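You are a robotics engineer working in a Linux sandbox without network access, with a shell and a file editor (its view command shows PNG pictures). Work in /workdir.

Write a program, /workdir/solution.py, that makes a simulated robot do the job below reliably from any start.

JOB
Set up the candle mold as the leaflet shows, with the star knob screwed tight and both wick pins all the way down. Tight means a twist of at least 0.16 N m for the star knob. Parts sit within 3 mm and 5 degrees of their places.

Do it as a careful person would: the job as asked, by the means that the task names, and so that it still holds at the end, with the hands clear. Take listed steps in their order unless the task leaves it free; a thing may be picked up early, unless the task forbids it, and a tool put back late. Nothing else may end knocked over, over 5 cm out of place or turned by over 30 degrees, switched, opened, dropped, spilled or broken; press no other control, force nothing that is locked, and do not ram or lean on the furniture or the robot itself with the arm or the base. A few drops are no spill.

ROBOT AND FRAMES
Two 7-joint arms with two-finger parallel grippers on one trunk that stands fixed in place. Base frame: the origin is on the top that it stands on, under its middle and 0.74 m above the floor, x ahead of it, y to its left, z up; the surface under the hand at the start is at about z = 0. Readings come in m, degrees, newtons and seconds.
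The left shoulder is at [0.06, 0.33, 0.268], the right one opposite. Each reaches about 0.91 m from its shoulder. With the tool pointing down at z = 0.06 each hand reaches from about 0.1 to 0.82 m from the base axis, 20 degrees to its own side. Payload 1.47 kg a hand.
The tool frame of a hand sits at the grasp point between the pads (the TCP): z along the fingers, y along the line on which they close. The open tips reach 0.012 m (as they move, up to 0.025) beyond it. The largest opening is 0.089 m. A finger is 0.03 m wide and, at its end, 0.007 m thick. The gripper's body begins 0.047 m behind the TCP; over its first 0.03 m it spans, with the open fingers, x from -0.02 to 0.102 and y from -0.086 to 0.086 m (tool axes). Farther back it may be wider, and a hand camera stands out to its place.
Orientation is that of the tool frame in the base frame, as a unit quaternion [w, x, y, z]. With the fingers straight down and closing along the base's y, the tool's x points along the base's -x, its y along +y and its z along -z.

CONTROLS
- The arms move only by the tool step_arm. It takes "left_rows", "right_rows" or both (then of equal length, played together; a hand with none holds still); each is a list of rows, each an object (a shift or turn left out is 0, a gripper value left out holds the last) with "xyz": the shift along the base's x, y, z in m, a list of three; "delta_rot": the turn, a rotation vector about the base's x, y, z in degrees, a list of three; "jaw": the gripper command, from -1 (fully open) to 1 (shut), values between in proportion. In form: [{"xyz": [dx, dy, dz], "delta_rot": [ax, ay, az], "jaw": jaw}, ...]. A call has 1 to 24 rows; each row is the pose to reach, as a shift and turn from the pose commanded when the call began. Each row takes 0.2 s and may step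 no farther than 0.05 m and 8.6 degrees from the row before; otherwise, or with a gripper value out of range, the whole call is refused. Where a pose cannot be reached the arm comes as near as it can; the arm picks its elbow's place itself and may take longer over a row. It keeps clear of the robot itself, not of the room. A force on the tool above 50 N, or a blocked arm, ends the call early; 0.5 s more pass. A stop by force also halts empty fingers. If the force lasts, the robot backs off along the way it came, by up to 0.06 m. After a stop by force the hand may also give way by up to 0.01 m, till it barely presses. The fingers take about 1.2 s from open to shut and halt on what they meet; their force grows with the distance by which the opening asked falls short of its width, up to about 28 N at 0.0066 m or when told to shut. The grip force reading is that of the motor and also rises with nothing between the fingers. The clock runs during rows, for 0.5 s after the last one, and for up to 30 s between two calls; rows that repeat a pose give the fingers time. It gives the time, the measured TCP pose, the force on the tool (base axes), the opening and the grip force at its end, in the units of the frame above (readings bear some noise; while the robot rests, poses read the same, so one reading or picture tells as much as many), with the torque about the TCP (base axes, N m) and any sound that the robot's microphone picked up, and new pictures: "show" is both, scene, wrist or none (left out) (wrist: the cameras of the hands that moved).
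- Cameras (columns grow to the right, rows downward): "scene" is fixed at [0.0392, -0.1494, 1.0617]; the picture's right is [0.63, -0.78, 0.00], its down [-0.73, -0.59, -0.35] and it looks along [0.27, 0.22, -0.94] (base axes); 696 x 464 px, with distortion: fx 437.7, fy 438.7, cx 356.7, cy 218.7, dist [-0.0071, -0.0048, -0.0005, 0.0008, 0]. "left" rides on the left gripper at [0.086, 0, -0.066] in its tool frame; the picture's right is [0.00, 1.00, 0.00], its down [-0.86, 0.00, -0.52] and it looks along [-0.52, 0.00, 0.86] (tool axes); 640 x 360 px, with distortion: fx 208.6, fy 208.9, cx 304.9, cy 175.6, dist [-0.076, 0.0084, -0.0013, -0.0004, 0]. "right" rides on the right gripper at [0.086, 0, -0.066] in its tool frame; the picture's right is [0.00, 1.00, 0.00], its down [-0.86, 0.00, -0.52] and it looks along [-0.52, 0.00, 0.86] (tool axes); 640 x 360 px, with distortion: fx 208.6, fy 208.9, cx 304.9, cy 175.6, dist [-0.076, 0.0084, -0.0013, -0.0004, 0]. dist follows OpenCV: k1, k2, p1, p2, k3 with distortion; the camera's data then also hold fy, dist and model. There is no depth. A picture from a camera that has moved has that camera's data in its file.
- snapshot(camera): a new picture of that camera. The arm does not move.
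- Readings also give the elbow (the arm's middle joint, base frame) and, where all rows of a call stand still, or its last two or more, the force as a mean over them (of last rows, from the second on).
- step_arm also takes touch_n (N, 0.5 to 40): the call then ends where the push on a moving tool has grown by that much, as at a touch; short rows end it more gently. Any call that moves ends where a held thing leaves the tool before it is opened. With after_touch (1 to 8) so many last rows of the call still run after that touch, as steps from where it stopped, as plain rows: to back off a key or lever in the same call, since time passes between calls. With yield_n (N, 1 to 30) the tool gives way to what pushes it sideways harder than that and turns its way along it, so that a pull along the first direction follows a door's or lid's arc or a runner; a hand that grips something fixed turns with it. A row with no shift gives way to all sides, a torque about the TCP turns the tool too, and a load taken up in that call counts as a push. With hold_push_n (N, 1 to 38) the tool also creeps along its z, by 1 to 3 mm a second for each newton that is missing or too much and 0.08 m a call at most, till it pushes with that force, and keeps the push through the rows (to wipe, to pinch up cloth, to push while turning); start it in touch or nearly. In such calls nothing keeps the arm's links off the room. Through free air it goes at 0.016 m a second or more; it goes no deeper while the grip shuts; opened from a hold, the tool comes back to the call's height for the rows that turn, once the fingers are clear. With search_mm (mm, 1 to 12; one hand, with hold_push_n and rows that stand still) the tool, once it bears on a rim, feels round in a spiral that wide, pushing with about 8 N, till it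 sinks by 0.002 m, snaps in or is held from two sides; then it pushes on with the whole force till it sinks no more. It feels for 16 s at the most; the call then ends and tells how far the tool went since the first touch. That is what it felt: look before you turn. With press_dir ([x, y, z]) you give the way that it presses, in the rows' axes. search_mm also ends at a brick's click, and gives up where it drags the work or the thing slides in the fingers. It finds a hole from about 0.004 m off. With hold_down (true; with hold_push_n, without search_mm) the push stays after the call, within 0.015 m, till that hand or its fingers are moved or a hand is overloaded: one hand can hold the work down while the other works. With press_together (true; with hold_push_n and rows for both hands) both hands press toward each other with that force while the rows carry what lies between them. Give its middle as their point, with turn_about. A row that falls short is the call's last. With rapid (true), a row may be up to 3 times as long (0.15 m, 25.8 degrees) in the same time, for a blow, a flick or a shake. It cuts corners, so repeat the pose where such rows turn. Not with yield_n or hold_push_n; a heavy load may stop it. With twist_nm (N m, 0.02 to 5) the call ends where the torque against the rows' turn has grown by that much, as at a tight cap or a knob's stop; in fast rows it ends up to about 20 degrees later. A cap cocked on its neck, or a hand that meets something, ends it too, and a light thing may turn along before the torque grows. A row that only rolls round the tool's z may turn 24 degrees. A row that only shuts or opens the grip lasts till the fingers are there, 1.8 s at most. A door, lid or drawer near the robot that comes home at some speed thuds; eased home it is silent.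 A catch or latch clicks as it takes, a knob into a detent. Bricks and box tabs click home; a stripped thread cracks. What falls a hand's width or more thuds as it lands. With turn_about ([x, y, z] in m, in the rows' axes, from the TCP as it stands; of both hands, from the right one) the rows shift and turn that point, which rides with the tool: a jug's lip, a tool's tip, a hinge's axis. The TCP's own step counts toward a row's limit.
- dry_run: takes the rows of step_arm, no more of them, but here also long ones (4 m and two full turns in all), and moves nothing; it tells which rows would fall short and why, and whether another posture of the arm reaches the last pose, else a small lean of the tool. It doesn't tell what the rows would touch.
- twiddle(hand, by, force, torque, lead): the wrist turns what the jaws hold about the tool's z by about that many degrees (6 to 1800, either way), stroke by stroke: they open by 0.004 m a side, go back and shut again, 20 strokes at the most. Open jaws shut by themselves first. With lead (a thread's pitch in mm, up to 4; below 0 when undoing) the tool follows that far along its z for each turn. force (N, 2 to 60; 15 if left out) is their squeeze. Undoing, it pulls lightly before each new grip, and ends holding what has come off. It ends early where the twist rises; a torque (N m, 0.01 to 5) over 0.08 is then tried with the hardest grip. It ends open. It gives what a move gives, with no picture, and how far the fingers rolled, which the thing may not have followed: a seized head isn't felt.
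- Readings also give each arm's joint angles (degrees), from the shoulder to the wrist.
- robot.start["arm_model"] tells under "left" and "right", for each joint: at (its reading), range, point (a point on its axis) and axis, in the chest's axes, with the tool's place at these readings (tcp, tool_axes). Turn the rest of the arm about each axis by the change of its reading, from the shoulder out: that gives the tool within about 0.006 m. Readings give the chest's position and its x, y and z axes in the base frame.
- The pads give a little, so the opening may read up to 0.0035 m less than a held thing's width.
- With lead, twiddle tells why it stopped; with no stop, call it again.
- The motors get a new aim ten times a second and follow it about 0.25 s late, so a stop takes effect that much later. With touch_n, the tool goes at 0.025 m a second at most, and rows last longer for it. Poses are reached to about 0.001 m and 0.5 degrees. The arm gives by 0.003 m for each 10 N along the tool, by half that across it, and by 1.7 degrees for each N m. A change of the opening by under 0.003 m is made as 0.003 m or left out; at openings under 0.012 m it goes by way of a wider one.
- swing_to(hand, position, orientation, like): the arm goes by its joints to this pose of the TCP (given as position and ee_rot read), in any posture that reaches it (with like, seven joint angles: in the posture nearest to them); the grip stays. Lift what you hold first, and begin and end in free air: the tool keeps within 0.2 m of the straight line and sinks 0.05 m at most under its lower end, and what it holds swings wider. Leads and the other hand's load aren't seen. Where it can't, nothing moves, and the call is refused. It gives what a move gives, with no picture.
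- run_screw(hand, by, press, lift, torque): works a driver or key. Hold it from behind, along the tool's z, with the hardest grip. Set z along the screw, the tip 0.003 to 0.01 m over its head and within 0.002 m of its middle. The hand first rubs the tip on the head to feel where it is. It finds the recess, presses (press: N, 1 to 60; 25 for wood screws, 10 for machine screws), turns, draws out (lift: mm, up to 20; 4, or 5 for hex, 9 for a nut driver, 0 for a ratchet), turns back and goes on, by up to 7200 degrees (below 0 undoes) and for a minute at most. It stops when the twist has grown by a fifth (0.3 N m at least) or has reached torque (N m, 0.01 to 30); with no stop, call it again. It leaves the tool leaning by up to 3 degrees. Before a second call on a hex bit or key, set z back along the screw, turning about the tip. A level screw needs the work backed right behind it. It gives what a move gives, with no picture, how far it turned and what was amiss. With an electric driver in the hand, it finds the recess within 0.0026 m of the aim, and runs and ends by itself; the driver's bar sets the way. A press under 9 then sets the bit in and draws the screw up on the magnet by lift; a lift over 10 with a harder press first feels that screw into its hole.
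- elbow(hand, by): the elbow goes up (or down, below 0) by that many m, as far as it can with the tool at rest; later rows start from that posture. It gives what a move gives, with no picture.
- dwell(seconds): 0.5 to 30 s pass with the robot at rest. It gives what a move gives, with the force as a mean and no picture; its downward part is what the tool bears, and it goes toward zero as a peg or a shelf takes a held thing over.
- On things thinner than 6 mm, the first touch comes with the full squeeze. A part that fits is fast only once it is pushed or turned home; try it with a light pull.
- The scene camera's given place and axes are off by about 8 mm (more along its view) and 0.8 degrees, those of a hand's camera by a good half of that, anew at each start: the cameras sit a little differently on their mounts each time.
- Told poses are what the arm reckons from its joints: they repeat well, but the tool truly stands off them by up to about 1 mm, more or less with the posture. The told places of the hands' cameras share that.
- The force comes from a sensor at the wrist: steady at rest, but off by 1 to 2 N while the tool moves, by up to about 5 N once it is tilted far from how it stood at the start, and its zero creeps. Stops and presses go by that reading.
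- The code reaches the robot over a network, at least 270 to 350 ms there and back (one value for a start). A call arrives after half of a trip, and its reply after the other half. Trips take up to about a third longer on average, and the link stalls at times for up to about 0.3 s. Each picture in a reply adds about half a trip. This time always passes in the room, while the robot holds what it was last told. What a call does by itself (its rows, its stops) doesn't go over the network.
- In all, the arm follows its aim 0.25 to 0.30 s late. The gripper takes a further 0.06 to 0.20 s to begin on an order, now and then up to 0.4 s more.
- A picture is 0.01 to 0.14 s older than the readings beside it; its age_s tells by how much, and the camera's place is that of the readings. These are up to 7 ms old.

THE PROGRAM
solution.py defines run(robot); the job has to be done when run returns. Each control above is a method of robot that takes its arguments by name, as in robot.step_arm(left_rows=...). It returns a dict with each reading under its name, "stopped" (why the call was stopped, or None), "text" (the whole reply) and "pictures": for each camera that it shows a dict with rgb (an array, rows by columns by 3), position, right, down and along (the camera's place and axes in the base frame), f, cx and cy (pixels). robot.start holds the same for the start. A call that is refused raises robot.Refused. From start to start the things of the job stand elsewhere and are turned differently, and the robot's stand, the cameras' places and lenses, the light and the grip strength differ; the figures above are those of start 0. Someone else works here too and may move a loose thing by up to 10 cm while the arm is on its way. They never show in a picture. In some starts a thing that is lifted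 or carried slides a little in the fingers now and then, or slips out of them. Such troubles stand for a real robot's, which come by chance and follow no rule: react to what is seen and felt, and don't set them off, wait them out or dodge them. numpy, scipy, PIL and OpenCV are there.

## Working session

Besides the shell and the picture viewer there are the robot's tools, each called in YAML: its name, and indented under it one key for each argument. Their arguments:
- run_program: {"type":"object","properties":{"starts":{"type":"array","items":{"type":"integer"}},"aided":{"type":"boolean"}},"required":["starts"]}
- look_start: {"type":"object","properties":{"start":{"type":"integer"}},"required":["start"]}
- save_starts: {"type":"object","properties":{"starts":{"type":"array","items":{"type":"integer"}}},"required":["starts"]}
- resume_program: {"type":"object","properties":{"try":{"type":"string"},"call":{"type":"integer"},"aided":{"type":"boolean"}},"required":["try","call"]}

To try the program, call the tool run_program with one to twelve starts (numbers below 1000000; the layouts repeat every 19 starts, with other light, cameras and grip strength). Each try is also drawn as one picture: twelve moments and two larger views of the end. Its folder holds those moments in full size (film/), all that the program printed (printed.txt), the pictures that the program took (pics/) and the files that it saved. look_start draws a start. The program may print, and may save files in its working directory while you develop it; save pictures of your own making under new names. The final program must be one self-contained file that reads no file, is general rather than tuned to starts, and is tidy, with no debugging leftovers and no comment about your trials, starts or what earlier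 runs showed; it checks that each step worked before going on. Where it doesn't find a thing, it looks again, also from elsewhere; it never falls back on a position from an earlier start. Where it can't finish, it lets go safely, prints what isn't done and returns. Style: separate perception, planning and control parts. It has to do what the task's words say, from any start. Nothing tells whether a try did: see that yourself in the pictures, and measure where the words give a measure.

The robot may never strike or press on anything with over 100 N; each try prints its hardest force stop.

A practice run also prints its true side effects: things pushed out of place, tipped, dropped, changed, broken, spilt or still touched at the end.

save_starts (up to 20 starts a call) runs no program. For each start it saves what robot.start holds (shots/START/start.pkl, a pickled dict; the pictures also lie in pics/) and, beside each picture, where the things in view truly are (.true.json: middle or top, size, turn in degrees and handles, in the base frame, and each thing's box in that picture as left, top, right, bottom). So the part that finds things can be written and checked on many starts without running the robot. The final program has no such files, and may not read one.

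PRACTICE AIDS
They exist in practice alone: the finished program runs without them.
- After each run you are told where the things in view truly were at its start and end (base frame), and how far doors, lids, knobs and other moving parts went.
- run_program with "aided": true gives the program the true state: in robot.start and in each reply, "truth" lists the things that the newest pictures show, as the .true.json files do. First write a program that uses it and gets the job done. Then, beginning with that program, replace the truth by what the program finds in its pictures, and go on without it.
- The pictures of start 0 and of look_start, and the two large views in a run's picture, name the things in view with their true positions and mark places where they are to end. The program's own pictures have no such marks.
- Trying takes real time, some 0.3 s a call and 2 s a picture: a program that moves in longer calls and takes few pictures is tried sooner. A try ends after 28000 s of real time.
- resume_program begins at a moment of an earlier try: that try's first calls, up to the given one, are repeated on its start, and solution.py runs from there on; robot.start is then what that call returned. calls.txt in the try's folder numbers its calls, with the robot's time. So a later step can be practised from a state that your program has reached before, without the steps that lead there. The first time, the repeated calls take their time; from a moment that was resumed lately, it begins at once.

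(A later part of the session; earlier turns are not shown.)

```bash
cd /workdir/dev; cat src/20_perception.py
```

```text
# ======================================================================================================
# Perception
# ======================================================================================================

MAT_COLOUR = np.array([0.62, 1.0, 0.955], np.float32)
MOUNT_DOUBT = spread(0.005, 0.6)
PROBE_STEP = 0.5
TIP_OVERHANG = 0.6


def paint_match(paint, colours):
    """How well colours, scaled so that the mat has MAT_COLOUR, match a paint or "not" a paint: from 0 to 1."""
    if paint.startswith("not "):
        return 1 - paint_match(paint[4:], colours)
    red, green, blue = np.moveaxis(colours, -1, 0)
    top = np.maximum(np.maximum(red, green), blue) + 0.08
    cool, warm = (green - red) / top, (green - blue) / top
    if paint == "mat":
        return ramp(cool, 0.12, 0.26) * ramp(warm, -0.2, -0.1)
    if paint == "red":
        return ramp(cool, -0.25, -0.45) * ramp(warm, 0.25, 0.15)
    if paint == "yellow":
        return ramp(warm, 0.2, 0.35) * ramp(cool, -0.45, -0.3)
    if paint == "blue":
        return ramp(warm, -0.1, -0.22) * ramp(cool, 0.1, 0.2)
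    if paint == "pale":
        return ramp(top, 1.1, 1.4) * ramp(cool, 0.22, 0.12) * ramp(warm - cool, 0.2, 0.1)
    if paint == "slate":
        bluish = ramp(warm - cool, 0.03, -0.05) * ramp(top, 1.6, 1.3) * ramp(warm, -0.3, -0.2)
        black = np.maximum(ramp(top, 0.55, 0.4) * ramp(warm - cool, 0.2, 0.1), ramp(top, 0.36, 0.26))
        return ramp(cool, 0.26, 0.18) * np.maximum(bluish, black)
    if paint == "dark":
        return ramp(top, 0.9, 0.6) * ramp(cool, 0.26, 0.18)
    raise ValueError(paint)


@dataclass(eq=False)
class Mount:
    """A hand camera's given place in the tool frame, and the correction of its pose with the doubt about that."""
    place: np.ndarray
    pose: np.ndarray = field(default_factory=frame)
    doubt: np.ndarray = field(default_factory=MOUNT_DOUBT.copy)


class View:
    """One picture of a hand's camera."""

    def __init__(self, picture, mount, tool, opening):
        self.mount = mount
        self.given = frame(np.array([picture[axis] for axis in ("right", "down", "along")]).T, carry(tool, mount.place))
        self.focal = np.array([picture["f"], picture.get("fy", picture["f"])])
        self.centre = np.array([picture["cx"], picture["cy"]])
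        self.lens = picture.get("dist", [0.0] * 5)
        self.hand = [solid.at(tool) for solid in hand_solids(opening)]
        self.rgb = np.ascontiguousarray(picture["rgb"])
        sparse = self.rgb[::4, ::4].reshape(-1, 3).astype(np.float32)
        green = sparse[:, 1]
        mat = (green - sparse[:, 0] > 0.2 * (green + 10)) & (np.abs(green - sparse[:, 2]) < 0.25 * green)
        self.gain = MAT_COLOUR / np.median(sparse[mat], 0) if mat.mean() > 0.02 else np.float32(1 / 110)

    @property
    def camera(self):
        return self.given @ self.mount.pose

    def pixels(self, points):
        local = carry(invert(self.camera), points)
        x, y = np.clip(local[..., :2] / np.maximum(local[..., 2:], 1e-4), -4, 4).T
        k1, k2, p1, p2, k3 = self.lens
        square = x * x + y * y
        scale = 1 + square * (k1 + square * (k2 + square * k3))
        return np.stack([x * scale + 2 * p1 * x * y + p2 * (square + 2 * x * x),
                         y * scale + 2 * p2 * x * y + p1 * (square + 2 * y * y)]).T * self.focal + self.centre

    def sees(self, points, solids):
        """Which points lie in the picture and are hidden neither by the hand nor by the solids."""
        pixels, eye = self.pixels(points), self.camera[:3, 3]
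        seen = ((pixels > 3) & (pixels < np.array(self.rgb.shape[1::-1]) - 4)).all(1)
        if seen.any():
            sight = unit(points[seen].mean(0) - eye)
            width = np.arccos(np.clip((unit(points[seen] - eye) @ sight).min(), -1, 1))
            for solid in self.hand + solids:
                away, size = solid.pose[:3, 3] - eye, np.linalg.norm(solid.half)
                distance = np.linalg.norm(away)
                if size > distance or np.arccos(away @ sight / distance) < width + np.arcsin(size / distance):
                    seen[seen] = ~solid.blocks(eye, points[seen])
        return seen

    def colours(self, pixels):
        """The scaled colours at a two-dimensional array of pixels."""
        return cv2.remap(self.rgb, pixels.astype(np.float32), None, cv2.INTER_LINEAR,
                         borderMode=cv2.BORDER_REPLICATE) * self.gain


def walk_round(corners, flat, spacing):
    """Evenly spaced places on a closed line: as points in space, their directions and points in the picture."""
    lengths = np.linalg.norm(np.roll(flat, -1, 0) - flat, axis=1) + 1e-9
    ends = np.cumsum(lengths)
    count = int(np.clip(ends[-1] / spacing, 8, 240))
    places = (np.arange(count) + 0.5) * ends[-1] / count
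    side = np.searchsorted(ends, places)
    share = ((ends[side] - places) / lengths[side])[:, None]
    ahead = (side + 1) % len(corners)
    return (share * corners[side] + (1 - share) * corners[ahead], unit(corners[ahead] - corners[side]),
            share * flat[side] + (1 - share) * flat[ahead])


def contour(view, kind, pose):
    """The edges that a part shows: points, their directions, points on their inner side, and their paints."""
    to_camera, pixel = invert(view.camera), 1 / view.focal[0]
    hulls, edges = [], []

    def flatten(points):
        local = carry(to_camera, points)
        return local[:, :2] / np.maximum(local[:, 2:], 0.005)

    for paint, lump in LUMPS[kind]:
        points = carry(pose, lump)
        flat = flatten(points)
        hull = cv2.convexHull(np.float32(flat * 1000), returnPoints=False)[:, 0]
        hulls.append((paint, points[hull], flat[hull]))
    for paint, corners, flat in hulls:
        points, directions, places = walk_round(corners, flat, 2.5 * pixel)
        outer = np.ones(len(points), bool)
        for _, _, other in hulls:
            if other is not flat:
                outward = unit(np.roll(other, -1, 0) - other)[:, ::-1] * (1, -1)
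                outer &= (places @ outward.T - (other * outward).sum(1)).max(1) > 0.5 * pixel
        edges.append((points[outer], directions[outer], 0 * points[outer] + corners.mean(0), [paint] * outer.sum()))
    for rim, face, side in RIMS.get(kind, []):
        corners = carry(pose, rim)
        if face * pose[:3, 2] @ unit(view.camera[:3, 3] - corners.mean(0)) > 0.2:
            points, directions, _ = walk_round(corners, flatten(corners), 2.5 * pixel)
            inner = points + 0.001 * side * np.cross(pose[:3, 2], directions)
            edges.append((points, directions, inner, ["rim"] * len(points)))
    return [np.concatenate(column) for column in zip(*edges)]


def find_edges(view, kind, pose, solids, reach):
    """Looks for a part's edges within reach (pixels) of where its pose puts them.

    Returns the edge points, how each moves across its edge in the picture (pixels per m), how far off it
    was found, and how sure that is.
    """
    points, directions, inner, paints = contour(view, kind, pose)
    seen = view.sees(points, solids)
    if kind == "knob":  # Its edges do not show against the fingers, which are as dark.
        seen &= view.sees(points + 0.04 * unit(points - view.camera[:3, 3]), [])
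    if seen.sum() < 4:
        return np.zeros((0, 3)), np.zeros((0, 3)), np.zeros(0), np.zeros(0)
    points, directions, inner, paints = points[seen], directions[seen], inner[seen], paints[seen]
    pixels = view.pixels(points)
    slopes = np.stack([view.pixels(points + 1e-5 * axis) - pixels for axis in np.eye(3)], -1) / 1e-5
    along = unit(np.einsum("nij,nj->ni", slopes, directions))
    normals = along[:, ::-1] * (1, -1)
    normals *= np.sign(np.einsum("ni,nij,nj->n", normals, slopes, points - inner))[:, None]
    steps = np.arange(-reach - 2, reach + 2.01, PROBE_STEP)
    probes = pixels[:, None] + steps[:, None] * normals[:, None]
    profile = sum(view.colours(probes + beside * along[:, None]) for beside in (-0.7, 0, 0.7)) / 3
    change = profile[:, 5:-3] - profile[:, 3:-5]
    inside, outside, steps = profile[:, :-8], profile[:, 8:], steps[4:-4]
    strength = np.linalg.norm(change, axis=2)
    sure = 0.6 * ramp(strength, 0.04, 0.2)
    for paint in set(paints) - {"metal"}:
        rows = paints == paint
        if paint == "rim":
            strength[rows] = np.maximum(-change[rows].sum(2) / np.sqrt(3), 0)
            sure[rows] = ramp(strength[rows], 0.04, 0.3)
        else:
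            sure[rows] = np.max([paint_match(option, inside[rows]) * (1 - paint_match(option, outside[rows]))
                                 for option in paint.split(" or ")], 0)
        if paint == "slate":  # Its dark sides take on the hue of what they mirror.
            light_in, light_out = inside[rows].max(2), outside[rows].max(2)
            sure[rows] = np.maximum(sure[rows], 0.7 * ramp(light_in, 0.6, 0.45) * ramp(light_out - light_in, 0.1, 0.3))
    peaks = (strength[:, 1:-1] >= strength[:, :-2]) & (strength[:, 1:-1] >= strength[:, 2:])
    merit = peaks * (np.sqrt(strength) * sure * np.exp(-0.7 * (steps / reach) ** 2))[:, 1:-1]
    rows, best = np.arange(len(points)), merit.argmax(1) + 1
    before, peak, after = (strength[rows, best + i] for i in (-1, 0, 1))
    offsets = steps[best] + PROBE_STEP * np.clip(0.5 * (after - before) / (2 * peak - before - after + 1e-6), -1, 1)
    return points, np.einsum("ni,nij->nj", normals, slopes), offsets, sure[rows, best] * (merit.max(1) > 0)


def stripes(view, thing, solids):
    """How strongly narrow stripes cross the faces of a thing that should be plain, as a share of their brightness."""
    strongest = 0.0
    for line, normal in PLAIN.get(thing.kind, []):
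        points = carry(thing.pose, line)
        facing = unit(view.camera[:3, 3] - points) @ thing.pose[:3, :3] @ normal > 0.5
        light = view.colours(view.pixels(points)[None])[0].sum(1) + 0.1
        contrast = np.abs(light / median_filter(light, 15) - 1)
        strongest = max(strongest, (contrast * minimum_filter(facing & view.sees(points, solids), 11)).max())
    return strongest


def fit(things, views, others, reaches, mounts=()):
    """Moves the things (and corrects the given camera mounts) till their edges match the views.

    Each pose starts from its doubt and ends with a smaller one. Returns for each thing the share of its edges
    that were confirmed, and how many edges it should show.
    """
    unknowns = list(things) + list(mounts)
    slot = {item: np.arange(6) + 6 * i for i, item in enumerate(unknowns)}
    prior = block_diag(*[np.linalg.inv(item.doubt) for item in unknowns])
    total = np.zeros(len(prior))
    for reach in reaches:
        blocks = []
        pivots = {item: item.middle if item in things else np.zeros(3) for item in unknowns}
        members = [(thing, kind, pose, [solid.at(pose) for solid in SOLIDS[kind]])
                   for thing in list(things) + [other for other in others if other not in things]
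                   for kind, pose in thing.members()]
        for view, (thing, kind, pose, own) in itertools.product(views, members):
            if thing in things:
                solids = [solid for member in members if member[3] is not own for solid in member[3]]
                points, slopes, offsets, sure = find_edges(view, kind, pose, solids, reach)
                jacobian, columns = np.hstack([slopes, np.cross(points - pivots[thing], slopes)]), slot[thing]
                if view.mount in mounts:
                    axes, eye = view.given[:3, :3], view.given[:3, 3]
                    jacobian = np.hstack([jacobian, -slopes @ axes, -np.cross(points - eye, slopes) @ axes])
                    columns = np.r_[columns, slot[view.mount]]
                blocks.append((thing, columns, jacobian, offsets, sure))
        step = np.zeros(len(prior))
        for scale in np.array([0.6, 0.4, 0.25, 0.25]) * reach:
            normal, pull = prior.copy(), -prior @ total
            for _, columns, jacobian, offsets, sure in blocks:
                weights = sure / (1 + ((offsets - jacobian @ step[columns]) / max(scale, 0.6)) ** 2) ** 2
                # Blur makes all edges of a part seem a little too far out or in; that share is left aside.
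                weighted = jacobian.T * weights
                weighted -= np.outer(weighted.sum(1), weights) / (weights.sum() + 12)
                normal[np.ix_(columns, columns)] += weighted @ jacobian
                pull[columns] += weighted @ offsets
            step = np.linalg.solve(normal, pull)
        total += step
        for item in unknowns:
            item.pose = nudged(item.pose, step[slot[item]], pivots[item])
    doubt, confirmed, shown = np.linalg.inv(normal), dict.fromkeys(things, 0.0), dict.fromkeys(things, 0)
    for item in unknowns:
        item.doubt = doubt[np.ix_(slot[item], slot[item])]
    for thing, columns, jacobian, offsets, sure in blocks:
        confirmed[thing] += sure @ np.exp(-(offsets - jacobian @ step[columns]) ** 2 / 2)
        shown[thing] += len(sure)
    return [(confirmed[thing] / max(shown[thing], 1), shown[thing]) for thing in things]


def swivel_to_tip(view, pose, hinge):
    """A held pin's pose, turned about its head round the hinge till its tip is where the view shows it.

    The camera looks along the plane of that swivel, so only the end of the shaft tells of it.
    """
    head = carry(pose, (0, 0, HEAD_BOTTOM + 0.01))
    hinge = hinge * np.sign(np.cross(hinge, pose[:3, 2]) @ (head - view.camera[:3, 3]))
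    poses = np.array([nudged(pose, np.r_[0, 0, 0, angle * hinge], head)
                      for angle in np.radians(np.arange(-14, 14, 0.1))])
    tips = view.pixels(poses[:, :3, 3])
    along, middle = unit(tips[-1] - tips[0]), tips[len(tips) // 2]
    places = (tips - middle) @ along
    steps = np.arange(places[0] - 12, places[-1] + 5, 0.25)
    beside = np.array([-3.5, 0, 3.5])[:, None, None] * along[::-1] * (1, -1)
    left, centre, right = view.colours(middle + steps[:, None] * along + beside)
    ridge = np.minimum(np.linalg.norm(centre - left, axis=1), np.linalg.norm(centre - right, axis=1))
    level = np.convolve(ridge, np.ones(8) / 8, "same")
    before = np.min([np.interp(places - back, steps, level) for back in range(2, 11)], 0)
    fall = before / (np.interp(places + 2.5, steps, level) + 0.1)
    if fall.max() < 2:
        return pose
    rough = places[fall > 0.8 * fall.max()].mean()
    near = np.abs(steps - rough) < 3
    inner, outer = np.interp(rough + np.array([-3, 3]), steps, level)
    end = steps[near][0] + 0.25 * ramp(ridge[near], outer, inner).sum()
    return poses[np.abs(places + TIP_OVERHANG - end).argmin()]
```

```bash
cd /workdir/dev; cat src/25_scene.py; cat dbg.py
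```

```text
@dataclass
class Patch:
    """A level area at some height, maybe with a hole, that shows a paint.

    A strict patch may be out of view, but counts heavily where it shows another paint.
    """
    height: float
    paint: str
    area: Solid
    hole: Solid = None
    strict: bool = False


@dataclass
class Sign:
    """How a thing shows from above: patches round the anchor, a point of the thing, which rests in an attitude.

    The patches are tried in the turns given, on a map with this step.
    """
    patches: list
    anchor: tuple
    attitudes: list
    turns: range = range(1)
    step: float = 0.004


def blot(height, paint, around, size, gap):
    """A round or oblong patch of one paint in a band of another."""
    def area(more):
        return drum(size[0] / 2 + more, -1, 1) if len(size) == 1 else box(size[0] + 2 * more, size[1] + 2 * more, -1, 1)
    return [Patch(height, paint, area(0)), Patch(height, around, area(gap + 0.012), area(gap))]


def leaflet_patches():
    """From whichever side it is seen, the leaflet hides the mat, which shows close round its foot."""
    foot, band = blot(0.0, "not mat", "mat", (LEAFLET_WIDTH - 0.02, LEAFLET_DEPTH - 0.02), 0.02)
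    lean = np.tan(np.radians(LEAFLET_LEAN))
    sheet = [Patch(height, "not mat", box(LEAFLET_WIDTH - 0.02, 0.024, -1, 1, y=height * lean - LEAFLET_DEPTH / 2))
             for height in (0.08, 0.16, 0.24)]
    return [band] + [replace(patch, strict=True) for patch in [foot] + sheet]


def attitudes(turns=(0,), tilts=(0,), rolls=(0,)):
    return [spin("z", turn) @ spin("y", tilt) @ spin("z", roll)
            for turn, tilt, roll in itertools.product(turns, tilts, rolls)]


KIT = {"leaflet": 1, "base": 1, "board": 2, "tube": 2, "seal": 2, "pin": 2, "yoke": 1, "knob": 1}
FLAT_LYING = ("leaflet", "base", "board")
HALF_ROUND, COMPASS = range(0, 180, 6), range(0, 360, 30)
TUBE_MIDDLE, PIN_HEAD = (0, 0, TUBE_LENGTH / 2), (0, 0, (HEAD_BOTTOM + PIN_TOP) / 2)
SIGNS = {
    "leaflet": [Sign(leaflet_patches(), (0, LEAFLET_DEPTH / 2, 0), attitudes((0, 180)), range(0, 360, 5), 0.01)],
    "base": [Sign(blot(PLATE[2], "pale", "mat", PLATE[:2], 0.003), (0, 0, 0), attitudes((0, 180)), HALF_ROUND, 0.005)],
    "base with parts": [Sign(blot(PLATE[2], "not mat", "mat", PLATE[:2], 0.003), (0, 0, 0), attitudes((0, 180)),
                             HALF_ROUND, 0.005)],
    "board": [Sign(blot(BOARD[2], "not mat", "mat", BOARD[:2], 0.003), (0, 0, 0), attitudes(), HALF_ROUND, 0.005)],
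    "tube": [Sign(blot(0.09, "dark", "not dark", (0.038,), 0.003), (0, 0, TUBE_LENGTH), attitudes()),
             Sign(blot(0.04, "not mat", "mat", (TUBE_LENGTH, 0.04), 0.006), TUBE_MIDDLE, attitudes(tilts=(90,)),
                  HALF_ROUND),
             Sign(blot(0.045, "pale", "not pale", (TUBE_LENGTH, 0.024), 0.008), TUBE_MIDDLE, attitudes(tilts=(90,)),
                  HALF_ROUND)],
    "seal": [Sign(blot(0.02, "red", "not red", (0.044,), 0.008), (0, 0, FLANGE_TOP),
                  attitudes(tilts=(0, 180)) + attitudes(COMPASS[::3], (18,))),
             Sign(blot(0.03, "red", "not red", (0.014, 0.044), 0.012), (0, 0, 0.008), attitudes((0, 180), (90,)),
                  HALF_ROUND)],
    "yoke": [Sign(blot(0.02, "yellow", "not yellow", YOKE[:2], 0.006), (0, 0, BOSS_HEIGHT),
                  list(spin("x", (0, 90, 180, 270))), HALF_ROUND)],
    "pin": [Sign(blot(0.12, "blue", "not blue", (0.014,), 0.006), (0, 0, 0.11), attitudes()),
            Sign(blot(0.012, "blue", "not blue", (0.016,), 0.006), PIN_HEAD, attitudes(range(0, 360, 10), (87,)))],
    "knob": [Sign(blot(0.02, "slate", "not slate", (0.028,), 0.008), (0, 0, 0.014),
                  attitudes((0, 20, 40), (0, 180)) + attitudes(COMPASS, (50, 90), (30,)))],
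}
DRIFT = spread((0.001, 0.001, 0.0001), (0.03, 0.03, 1))
SEAT_PLAY = {"seal": 0.005, "tube": 0.005, "yoke": 0.004, "knob": 0.004, "pin": 0.0025}
HEIGHTS_OVER_SEAT = {"knob": (0.0, 0.004, 0.007), "pin": (0.0, 0.005, 0.011, 0.018, 0.026)}
TABLE_MIDDLE, TABLE_SPAN = np.array([0.5, 0.0, 0.0]), np.array([0.5, 0.66])


def square_grid(span, step):
    """Points in rows and columns, up to span (in x and y) from the origin."""
    xs, ys = (step * np.arange(-count, count + 1) for count in np.broadcast_to(span / step, 2).astype(int))
    return np.stack(np.meshgrid(xs, ys, [0.0], indexing="ij"), -1)[:, :, 0]


def paint_maps(views, points, paints, solids):
    """How well a grid of points matches each paint, the nearer views counting more; and which points show."""
    known, matches = np.zeros(points.shape[:2]), {paint: 0 for paint in paints}
    for view in views:
        seen = view.sees(points.reshape(-1, 3), solids).reshape(known.shape)
        weight = seen / ((points - view.camera[:3, 3]) ** 2).sum(2)
        colours = view.colours(view.pixels(points))
        known += weight
        for paint in matches:
            matches[paint] += weight * paint_match(paint, colours)
    return {paint: np.float32(match / (known + 1e-6)) for paint, match in matches.items()}, np.float32(known > 0)


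def sightings(views, sign, solids, middle, span):
    """Places within span of the middle where the views show a sign, best first: (pose, how well it matches)."""
    size = max(np.linalg.norm(np.abs(patch.area.pose[:2, 3]) + patch.area.half[:2]) for patch in sign.patches)
    places, cells = middle * (1, 1, 0) + square_grid(span, sign.step), square_grid(size, sign.step)
    scores = np.ones((len(sign.turns),) + places.shape[:2], np.float32)
    for height in {patch.height for patch in sign.patches}:
        patches = [patch for patch in sign.patches if patch.height == height]
        matches, known = paint_maps(views, places + height * UP, [patch.paint for patch in patches], solids)
        for (score, turn), patch in itertools.product(zip(scores, sign.turns), patches):
            turned = carry(spin("z", -turn), cells)
            mask = (patch.area.distance(turned) < 0) & (patch.hole.distance(turned) > 0 if patch.hole else True)
            match, seen = (cv2.filter2D(values, -1, np.float32(mask / mask.sum()), borderType=cv2.BORDER_CONSTANT)
                           for values in (matches[patch.paint], known))
            share = (match + 1 - seen) ** 5 if patch.strict else match / np.maximum(seen, 0.7)
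            score *= np.clip(share, 0, 1) ** (2 / len(sign.patches))
    best = scores.max(0)
    while best.max() > 0.12:
        row, column = np.unravel_index(best.argmax(), best.shape)
        place = places[row, column]
        yield shift(*place) @ spin("z", sign.turns[scores[:, row, column].argmax()]), float(best[row, column])
        best[np.linalg.norm(places - place, axis=2) < 0.02 + size / 4] = 0


class Scene:
    """What is known of the table and the things on it."""

    def __init__(self, columns):
        self.things = []
        self.robot = MAST + columns
        self.outline = self.spots = self.bare_spots = None
        self.calibrated = False
        self.held = None
        self.last_fitted = []

    def of_kind(self, kind):
        return [thing for thing in self.things if thing.kind == kind]

    def missing(self, kind):
        return KIT[kind] - sum(member == kind for thing in self.things for member, _ in thing.members())

    def solids(self, without=None):
        return self.robot + [solid for thing in self.things if thing is not without for solid in thing.solids()]

    def map_table(self, views):
        """Finds the outline of the mat, spots all over it, and those with bare mat all round."""
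        places = TABLE_MIDDLE + square_grid(TABLE_SPAN, 0.005)
        matches, _ = paint_maps(views, places, ["mat"], self.robot)
        mat = cv2.medianBlur(np.uint8(matches["mat"] > 0.5), 5)
        count, labels, stats, _ = cv2.connectedComponentsWithStats(mat)
        if count < 2:
            raise Trouble("the mat is not in view")
        areas = stats[1:, cv2.CC_STAT_AREA]
        mat = np.isin(labels, 1 + np.flatnonzero(areas > 0.15 * areas.max()))
        self.outline = cv2.convexHull(np.float32(places[mat][:, :2]))
        self.spots = np.array([spot for spot in places[::2, ::2].reshape(-1, 3) if self.on_table(spot)])
        self.bare_spots = places[::4, ::4][cv2.erode(np.uint8(mat), np.ones((15, 15)))[::4, ::4] > 0]

    def on_table(self, point, margin=0.0):
        return cv2.pointPolygonTest(self.outline, point[:2].tolist(), True) > -margin

    def floor_under(self, points, margin=0.0):
        """The height of the mat, a board or the base plate under each point; they count as wider by the margin."""
        floor = np.zeros(len(points))
        for thing in self.of_kind("board") + self.of_kind("base"):
            plate = thing.solids()[0]
            floor[plate.distance(points * (1, 1, 0) + plate.half[2] * UP) < margin] = 2 * plate.half[2]
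        return floor

    def odds_of(self, guess):
        """How likely a pose is before looking: most parts stand upright, and none floats or cuts into a board."""
        if guess.kind in FLAT_LYING:
            return 1.0
        points = guess.points()
        sunk, lifted = ((points[:, 2] - self.floor_under(points, margin)).min() for margin in (-0.002, 0.002))
        odds = np.interp(guess.tilt, (1.5, 3, 120, 150), (1.0, 0.9, 0.9, 0.8))
        return odds * (0.6 if sunk < -0.004 or lifted > 0.004 else 1.0)

    def resting(self, kind, pose):
        """Guesses at a thing, with the doubt of a first sighting: the pose at each height at which it could rest."""
        guess = Thing(kind, pose, spread((0.012, 0.012, 0.0003), (0.1, 0.1, 7)))
        heights = set(self.floor_under(pose[:3, 3] + ring(0.012, 8)))
        if kind in FLAT_LYING:
            heights = {0.0}
        elif kind == "pin" and guess.tilt < 1:
            heights, guess.doubt = {PIN_IN_HOLDER}, spread((0.012, 0.012, 0.0003), 0.3)
        elif kind == "pin":
            head = carry(pose, PIN_HEAD)
            guess.doubt = spread_about(shift(*head), (0.012, 0.012, 0.0003), (2, 2, 7), guess.middle)
            heights = set(pose[2, 3] - head[2] + HEAD_RADIUS + self.floor_under(head + ring(0.012, 8)))
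        elif guess.tilt >= 1:
            points, guess.doubt = guess.points(), spread((0.012, 0.012, 0.002), 7)
            heights = {round(pose[2, 3] + (floor - points[:, 2]).max(), 3)
                       for floor in (min(heights), self.floor_under(points))}
        return [Thing(kind, moved(pose, (height - pose[2, 3]) * UP), guess.doubt) for height in heights]

    def best_leaflet(self, guesses, views):
        """Fits each guess to all views at once; its merit tells how much of the hidden mat it accounts for."""
        hidden, explained = 1.0, np.zeros(len(guesses))
        for guess in guesses:
            fit([guess], views, [], (14, 8, 5, 3, 2))
        for view in views:
            spots = self.spots[view.sees(self.spots, self.robot)]
            if len(spots):
                votes = 1 - 3 * paint_match("mat", view.colours(view.pixels(spots)[None])[0])
                hidden += np.maximum(votes, 0).sum()
                explained += [votes @ (sheet.blocks(view.camera[:3, 3], spots) | foot.blocks(view.camera[:3, 3], spots))
                              for sheet, foot, *_ in (guess.solids() for guess in guesses)]
        return 2 * explained.max() / hidden, guesses[explained.argmax()]

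    def best_guess(self, guesses, views, without):
        """Fits each guess to the nearest views that show it; returns the best one's merit and that guess."""
        if guesses[0].kind == "leaflet":
            return self.best_leaflet(guesses, views)
        points, solids = guesses[0].points()[::7] + 0.002 * UP, self.solids(without)
        worth = [view.sees(points, solids).mean() ** 2 / np.linalg.norm(view.camera[:3, 3] - points.mean(0))
                 for view in views]
        views = [views[i] for i in np.argsort(worth)[::-1][:3 if self.calibrated else 1] if worth[i] > 0]
        others = [thing for thing in self.things if thing is not without]
        for used, reaches, keep in ((views[:1], (8, 4), 5), (views, (4, 3, 2), 1)):
            merits = []
            for guess in guesses:
                doubt = guess.doubt
                (share, shown), = fit([guess], used, others, reaches)
                striped = sum(ramp(stripes(view, guess, solids), 0.12, 0.25) / len(used) for view in used)
                merits.append(self.odds_of(guess) * share * ramp(shown, 0, 20) * (1 - striped / 2))
                guess.doubt = guess.doubt if keep == 1 else doubt
            guesses = [guesses[i] for i in np.argsort(merits)[::-1][:keep]]
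        return max(merits), guesses[0]

    def candidates(self, kind, count, overviews, views, old=None):
        """The likeliest new things of a kind, best first, with their merits; near an old one, if that is given."""
        middle, span = (old.middle, 0.11 + old.size / 2) if old else (TABLE_MIDDLE, TABLE_SPAN)
        fitted = old.fitted if old else self.last_fitted if kind == "base" else []
        found, (tries, overhang) = [], (8, 0.04) if kind == "leaflet" and not old or fitted else (count + 2, 0.0)
        for sign in SIGNS["base with parts" if fitted else kind]:
            on_table = ((place, match) for place, match in sightings(overviews, sign, self.solids(old), middle, span)
                        if self.on_table(place[:3, 3], overhang))
            first = 0
            for place, match in itertools.islice(on_table, tries):
                first = max(first, match)
                if match < 0.35 * first:
                    break
                poses = [place @ attitude for attitude in sign.attitudes]
                guesses = [guess for pose in poses
                           for guess in self.resting(kind, moved(pose, -pose[:3, :3] @ sign.anchor * (1, 1, 0)))]
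                for guess in guesses:
                    guess.fitted = list(fitted)
                merit, guess = self.best_guess(guesses, views, old)
                found.append((merit + match, merit, guess))
        for total, merit, guess in sorted(found, key=lambda entry: -entry[0]):
            gaps = [np.linalg.norm(guess.middle - Thing(kind, pose).middle)
                    for thing in self.things if thing is not old for member, pose in thing.members() if member == kind]
            if merit > 0.15 and total > 0.85 and min(gaps, default=1) > (0.16 if kind == "board" else 0.03):
                yield merit, guess

    def discover(self, overviews, views, kinds=tuple(KIT)):
        """Looks all over the table for the things that are missing, and adds those that it finds."""
        for kind in kinds:
            count = self.missing(kind)
            for _, thing in itertools.islice(self.candidates(kind, count, overviews, views), count):
                self.things.append(thing)
                if kind == "pin" and thing.tilt < 10:
                    self.things.append(Thing("holder", shift(*thing.pose[:2, 3])))

    def start_anew(self, overviews, views):
        """With the cameras calibrated, measures the leaflet again and finds all other things afresh."""
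        _, leaflet = self.best_leaflet(self.resting("leaflet", self.of_kind("leaflet")[0].pose), views)
        self.things, self.calibrated = [leaflet], True
        self.discover(overviews, views)

    def calibrate(self, mount, views):
        """Corrects a camera's mount from views of the same things; returns whether all views agree on the base."""
        marks = [thing for thing in self.things if thing.kind not in ("leaflet", "holder") and thing.tilt < 1]
        for mark in marks:
            mark.doubt = spread((0.01, 0.01, 0.0003), (0.1, 0.1, 5))
        fit(marks, views, self.things, (14, 9, 6, 4, 3, 2, 2), [mount])
        base = self.of_kind("base")[0]
        checks = [fit([Thing("base", base.pose, base.doubt)], [view], [], (2,))[0] for view in views]
        return all(share > 0.35 for share, shown in checks if shown > 100)

    def shows(self, thing, view):
        """Whether enough of a thing is in view to tell if it is there."""
        points = np.vstack([solid.surface() for solid in thing.solids()]) * (1, 1, 0.95) + 0.002 * UP
        return view.sees(points, self.solids(thing)).mean() > 0.5

    def follow(self, thing, view, old):
        """Fits a new guess at the old thing to one view; returns its confirmed share and that guess."""
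        guess = Thing(thing.kind, thing.pose, thing.doubt + DRIFT, thing.fitted)
        if thing.kind in FLAT_LYING:
            guess.pose, guess.doubt = shift(*thing.pose[:2, 3]) @ spin("z", heading(thing.pose)), 9 * DRIFT
        (share, _), = fit([guess], [view], [other for other in self.things if other is not old], (5, 3, 2))
        return share, guess

    def refind(self, thing, views):
        """A thing near its known pose or, if that matches better, what the newest view shows round there."""
        known = Thing(thing.kind, thing.pose, thing.doubt + 9 * DRIFT, thing.fitted)
        merit, known = self.best_guess([known], views, thing)
        options = [(merit / self.odds_of(known) ** 0.7, known)]
        options += itertools.islice(self.candidates(thing.kind, 1, views[-1:], views, thing), 1)
        return max(options, key=lambda option: option[0])[1]

    def update(self, views, focus, target=None):
        """Checks the things near the focus, and most closely the target, in the newest view.

        A target that is gone is taken off the list; a neighbour stays where it was unless it clearly shows
        elsewhere. Returns how far any of them has moved.
        """
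        view, farthest = views[-1], 0.0
        for thing in sorted(self.things, key=lambda thing: thing is not target):
            if thing is not target and (thing is self.held or thing.kind == "holder" or not self.shows(thing, view)
                                        or np.linalg.norm((thing.middle - focus)[:2]) > 0.22):
                continue
            closely = thing is target and thing.kind != "base"
            share, guess = self.follow(self.refind(thing, views) if closely else thing, view, thing)
            if share < 0.35:
                anew = self.follow(self.refind(thing, [view]), view, thing)
                share, guess = anew if anew[0] > share + 0.1 else (share, guess)
            gap = thing.gap_to(guess.pose) / (3 if thing.kind in ("leaflet", "board") else 1)
            if share > (0.25 if thing is target or gap < 0.004 else 0.45):
                farthest = max(farthest, gap)
                thing.pose, thing.doubt = guess.pose, guess.doubt
            elif thing is target:
                self.lose(thing)
                return np.inf
        return farthest

    def lose(self, thing):
        self.things.remove(thing)
        if thing.kind == "base":
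            self.last_fitted = thing.fitted

    def measure_held(self, view, tool, opening):
        """Fits the held part; it is taken to have slid or swivelled between the pads only where that fits better.

        A pose gains nothing by hiding edges that would otherwise show.
        """
        part, others = self.held, [thing for thing in self.things if thing is not self.held]
        pads, place, fits, usual = tool @ shift(z=0.015), invert(tool) @ part.pose, [], None
        narrowing = min(opening / (2 * FLANGE_RADIUS), 1.0) if part.kind == "seal" else 1.0
        squash = invert(place) @ np.diag([1.0, narrowing, 1.0, 1.0]) @ place
        for slide, swivel, reaches, odds in ((0.0002, 0.2, (4, 2), 1.0), (0.003, 0.4, (8, 4, 2), 0.9),
                                             (0.003, 4.0, (8, 4, 2), 0.8), (0.012, 12.0, (18, 10, 5, 3, 2), 0.7)):
            doubt = spread_about(pads, (slide / 12, 0.001, 0), (0.4, swivel, 0.4), part.middle)
            guess = Thing(part.kind, part.pose @ squash, doubt + spread((0.0001, 0.0001, slide), 0))
            (share, shown), = fit([guess], [view], others, reaches)
            usual = usual or max(shown, 1)
            fits.append((odds * share * min(shown / usual, 1), guess.pose @ np.linalg.inv(squash)))
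        merit, pose = max(fits, key=lambda entry: entry[0])
        if merit > 0.2:
            part.pose = pose
        return merit > 0.2

    def measure_on(self, mold, part, view, doubt, heights=(0.0,)):
        """Fits a part on the mold by itself, from some heights over its seat; returns the best share and pose."""
        rest = Thing("base", mold.pose, fitted=[other for other in mold.fitted if other is not part])
        others, fits = [thing for thing in self.things if thing is not mold] + [rest], []
        for height in heights:
            guess = Thing(part.kind, moved(mold.pose @ part.pose, height * UP), doubt)
            (share, shown), = fit([guess], [view], others, (6, 3, 2))
            fits.append((share * ramp(shown, 0, 20), guess.pose))
        return max(fits, key=lambda entry: entry[0])

    def pin_seat(self, mold, end, view):
        """A pin's seat at one end of the mold, under the hole of the yoke as that really lies."""
        seat = mold.pose @ seat_of("pin", end)
        yoke = next(part for part in mold.fitted if part.kind == "yoke")
        share, pose = self.measure_on(mold, yoke, view, spread((0.001, 0.001, 0.0003), 0.6))
        if share > 0.5:
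            holes = carry(pose, [(-CAVITY_X, 0, YOKE[2]), (CAVITY_X, 0, YOKE[2])])
            seat[:2, 3] = holes[np.linalg.norm(holes - seat[:3, 3], axis=1).argmin(), :2]
        return seat

    def seat(self, part, end, view):
        """Counts a part as fitted if the view shows it in its seat; otherwise it is a loose part again.

        The knob is on its thread by then and stays there; it fails the check only if it clearly shows too high.
        """
        mold = self.of_kind("base")[0]
        seat = nearest_twin(part.kind, seat_of(part.kind, end), invert(mold.pose) @ part.pose, part.kind == "knob")
        fitted = Thing(part.kind, seat)
        self.things.remove(part)
        mold.fitted.append(fitted)
        self.update([view], mold.middle, mold)
        if part.kind in HEIGHTS_OVER_SEAT:
            doubt, least = spread((0.0005, 0.0005, 0.003), (0.3, 0.3, 1.8)), 0.6
        else:
            doubt, least = spread((0.003, 0.003, 0.001), 1.8), 0.3
        share, pose = self.measure_on(mold, fitted, view, doubt, HEIGHTS_OVER_SEAT.get(part.kind, (0.0,)))
        shown, seated = share > least, fitted.gap_to(invert(mold.pose) @ pose) < SEAT_PLAY[part.kind]
        if part.kind == "knob" or shown and seated:
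            return seated or not shown
        mold.fitted.remove(fitted)
        if shown:
            self.things.append(Thing(part.kind, pose, 9 * DRIFT))
        return False


# ---- development only: logging
import pickle, time, traceback
LOG = open('log.txt', 'w')
def say(*a): print(*a, file=LOG, flush=True)
def r1(v, k=1000, n=1): return np.round(np.array(v, float) * k, n).tolist()
class Spy:
    def __init__(s, robot):
        s.r = robot; s.start = robot.start; s.Refused = robot.Refused; s.state = robot.start; s.n = 0; s.calls = 0; s.truth = []
    def __getattr__(s, name):
        def call(**k):
            try: o = getattr(s.r, name)(**k)
            except s.r.Refused as e: say('   REFUSED', name, e); raise
            s.calls += 1
            if 'left_position' in o: s.state = o
            if name == 'snapshot':
                s.n += 1; s.truth = o.get('truth', [])
                pickle.dump(dict(tag='', side=k['camera'], pic=o['pictures'][k['camera']], truth=s.truth, state={a: b for a, b in s.state.items() if a not in ('pictures', 'text', 'truth', 'arm_model')}), open('view%03d.pkl' % s.n, 'wb'))
                say(f'   c{s.calls} view{s.n}')
            else:
                h = k.get('hand') or ('left' if 'left_rows' in k else 'right'); rows = k.get(h + '_rows'); d = ''
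                if rows: d = f"{len(rows)}x " + ' '.join(f"{a}={r1(b) if a == 'xyz' else r1(b, 1, 2)}" for a, b in rows[-1].items() if a != 'delta_rot' or np.abs(b).max() > 0.05)
                opts = {a: b for a, b in k.items() if a not in ('hand', 'position', 'orientation', 'like', 'press_dir') and not a.endswith('_rows')}
                say(f"   c{s.calls} t{o['time_s']:.0f} {name[:5]} {h[0]} {d} {opts or ''} -> {r1(o[h + '_position'])} F{o[h + '_contact_force']} Tz{o[h + '_ft_torque'][2]} op{o[h + '_opening'] * 1000:.1f}/{o[h + '_grasp_force']:.0f} {(o['stopped'] or '')[:110]}" + (' SOUND ' + str(o.get('heard')) if o.get('heard') else ''))
            return o
        return call
def err_of(spy, thing):
    out = []
    for t in things_from_truth(spy.truth):
        if t.kind == thing.kind:
            c = carry(thing.pose, [0, 0, t.height / 2]); out.append((np.linalg.norm(c - t.centre), r1(c - t.centre), round(thing.tilt, 1), t.raw['tilt'], round((heading(thing.pose) - t.raw['yaw'] + 30) % 60 - 30, 1)))
    return min(out)[1:] if out else None
def run(robot):
    if not robot.start.get('pictures'): robot.start['pictures'] = {h: robot.snapshot(camera=h)['pictures'][h] for h in SIDES}
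    spy = Spy(robot); job = Job(spy); plans = []; t0 = time.process_time()
    def wrap(name, before=None, after=None):
        obj = job if hasattr(job, name) else job.hands if hasattr(job.hands, name) else job.planner
        f = getattr(obj, name)
        def g(*a):
            say('>>', name, before(*a) if before else '')
            try: o = f(*a)
            except Trouble as e: say('!!', name, type(e).__name__, e); raise
            if after: say('<<', name, after(o, *a))
            return o
        setattr(obj, name, g)
    def taking(t):
        plans.append(f'{t.part.kind[:2]}:{t.take.side[0]}{t.grasp.pitch}' + '*' * (not t.goal.on_mold)); return plans[-1], round(float(t.cost), 1)
    wrap('take', taking); wrap('deliver'); wrap('set_down'); wrap('search'); wrap('insert'); wrap('screw_down', None, lambda o, *a: o); wrap('fetch', None, lambda o, *a: round(time.process_time() - t0))
    wrap('lower', None, lambda o, *a: round(o * 1000, 1)); wrap('start_thread', None, lambda o, a: o); wrap('sight', None, lambda o, *a: (r1(o[:3, 3]), r1(job.hold.place[:3, 3])))
    wrap('survey', None, lambda o: [(t.kind, r1(t.pose[:3, 3], n=0), round(t.tilt)) for t in job.scene.things])
    shares, fits, scene = {}, [], job.scene
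    follow, measure_on, best_guess, plain_fit = scene.follow, scene.measure_on, scene.best_guess, fit
    def spy_follow(thing, view, old):
        o = follow(thing, view, old); shares[old] = o[0]; return o
    def spy_on(mold, part, *a):
        share, pose = measure_on(mold, part, *a); T = invert(mold.pose @ part.pose) @ pose
        say('report', part.kind, round(share, 2), r1(T[:3, 3]), round(angle_between(T[:3, 2], UP), 1)); return share, pose
    def spy_fit(things, *a):
        o = plain_fit(things, *a)
        if len(things) == 1 and scene.held and things[0].kind == scene.held.kind: fits.append(round(float(o[0][0]), 2))
        return o
    scene.follow, scene.measure_on, globals()['fit'] = spy_follow, spy_on, spy_fit
    wrap('look_at', None, lambda o, t, *a: (t.kind, err_of(spy, t), round(float(shares.get(t, -1)), 2)))
    wrap('check_hold', None, lambda o, v: (err_of(spy, job.scene.held), fits[-4:]))
    if 'prepare' in globals(): prepare(job, spy)
    try:
        job.assemble(); job.finish()
    except Exception:
        traceback.print_exc(file=LOG); LOG.flush(); raise
    print(' '.join(plans), 'cpu', round(time.process_time() - t0))
```

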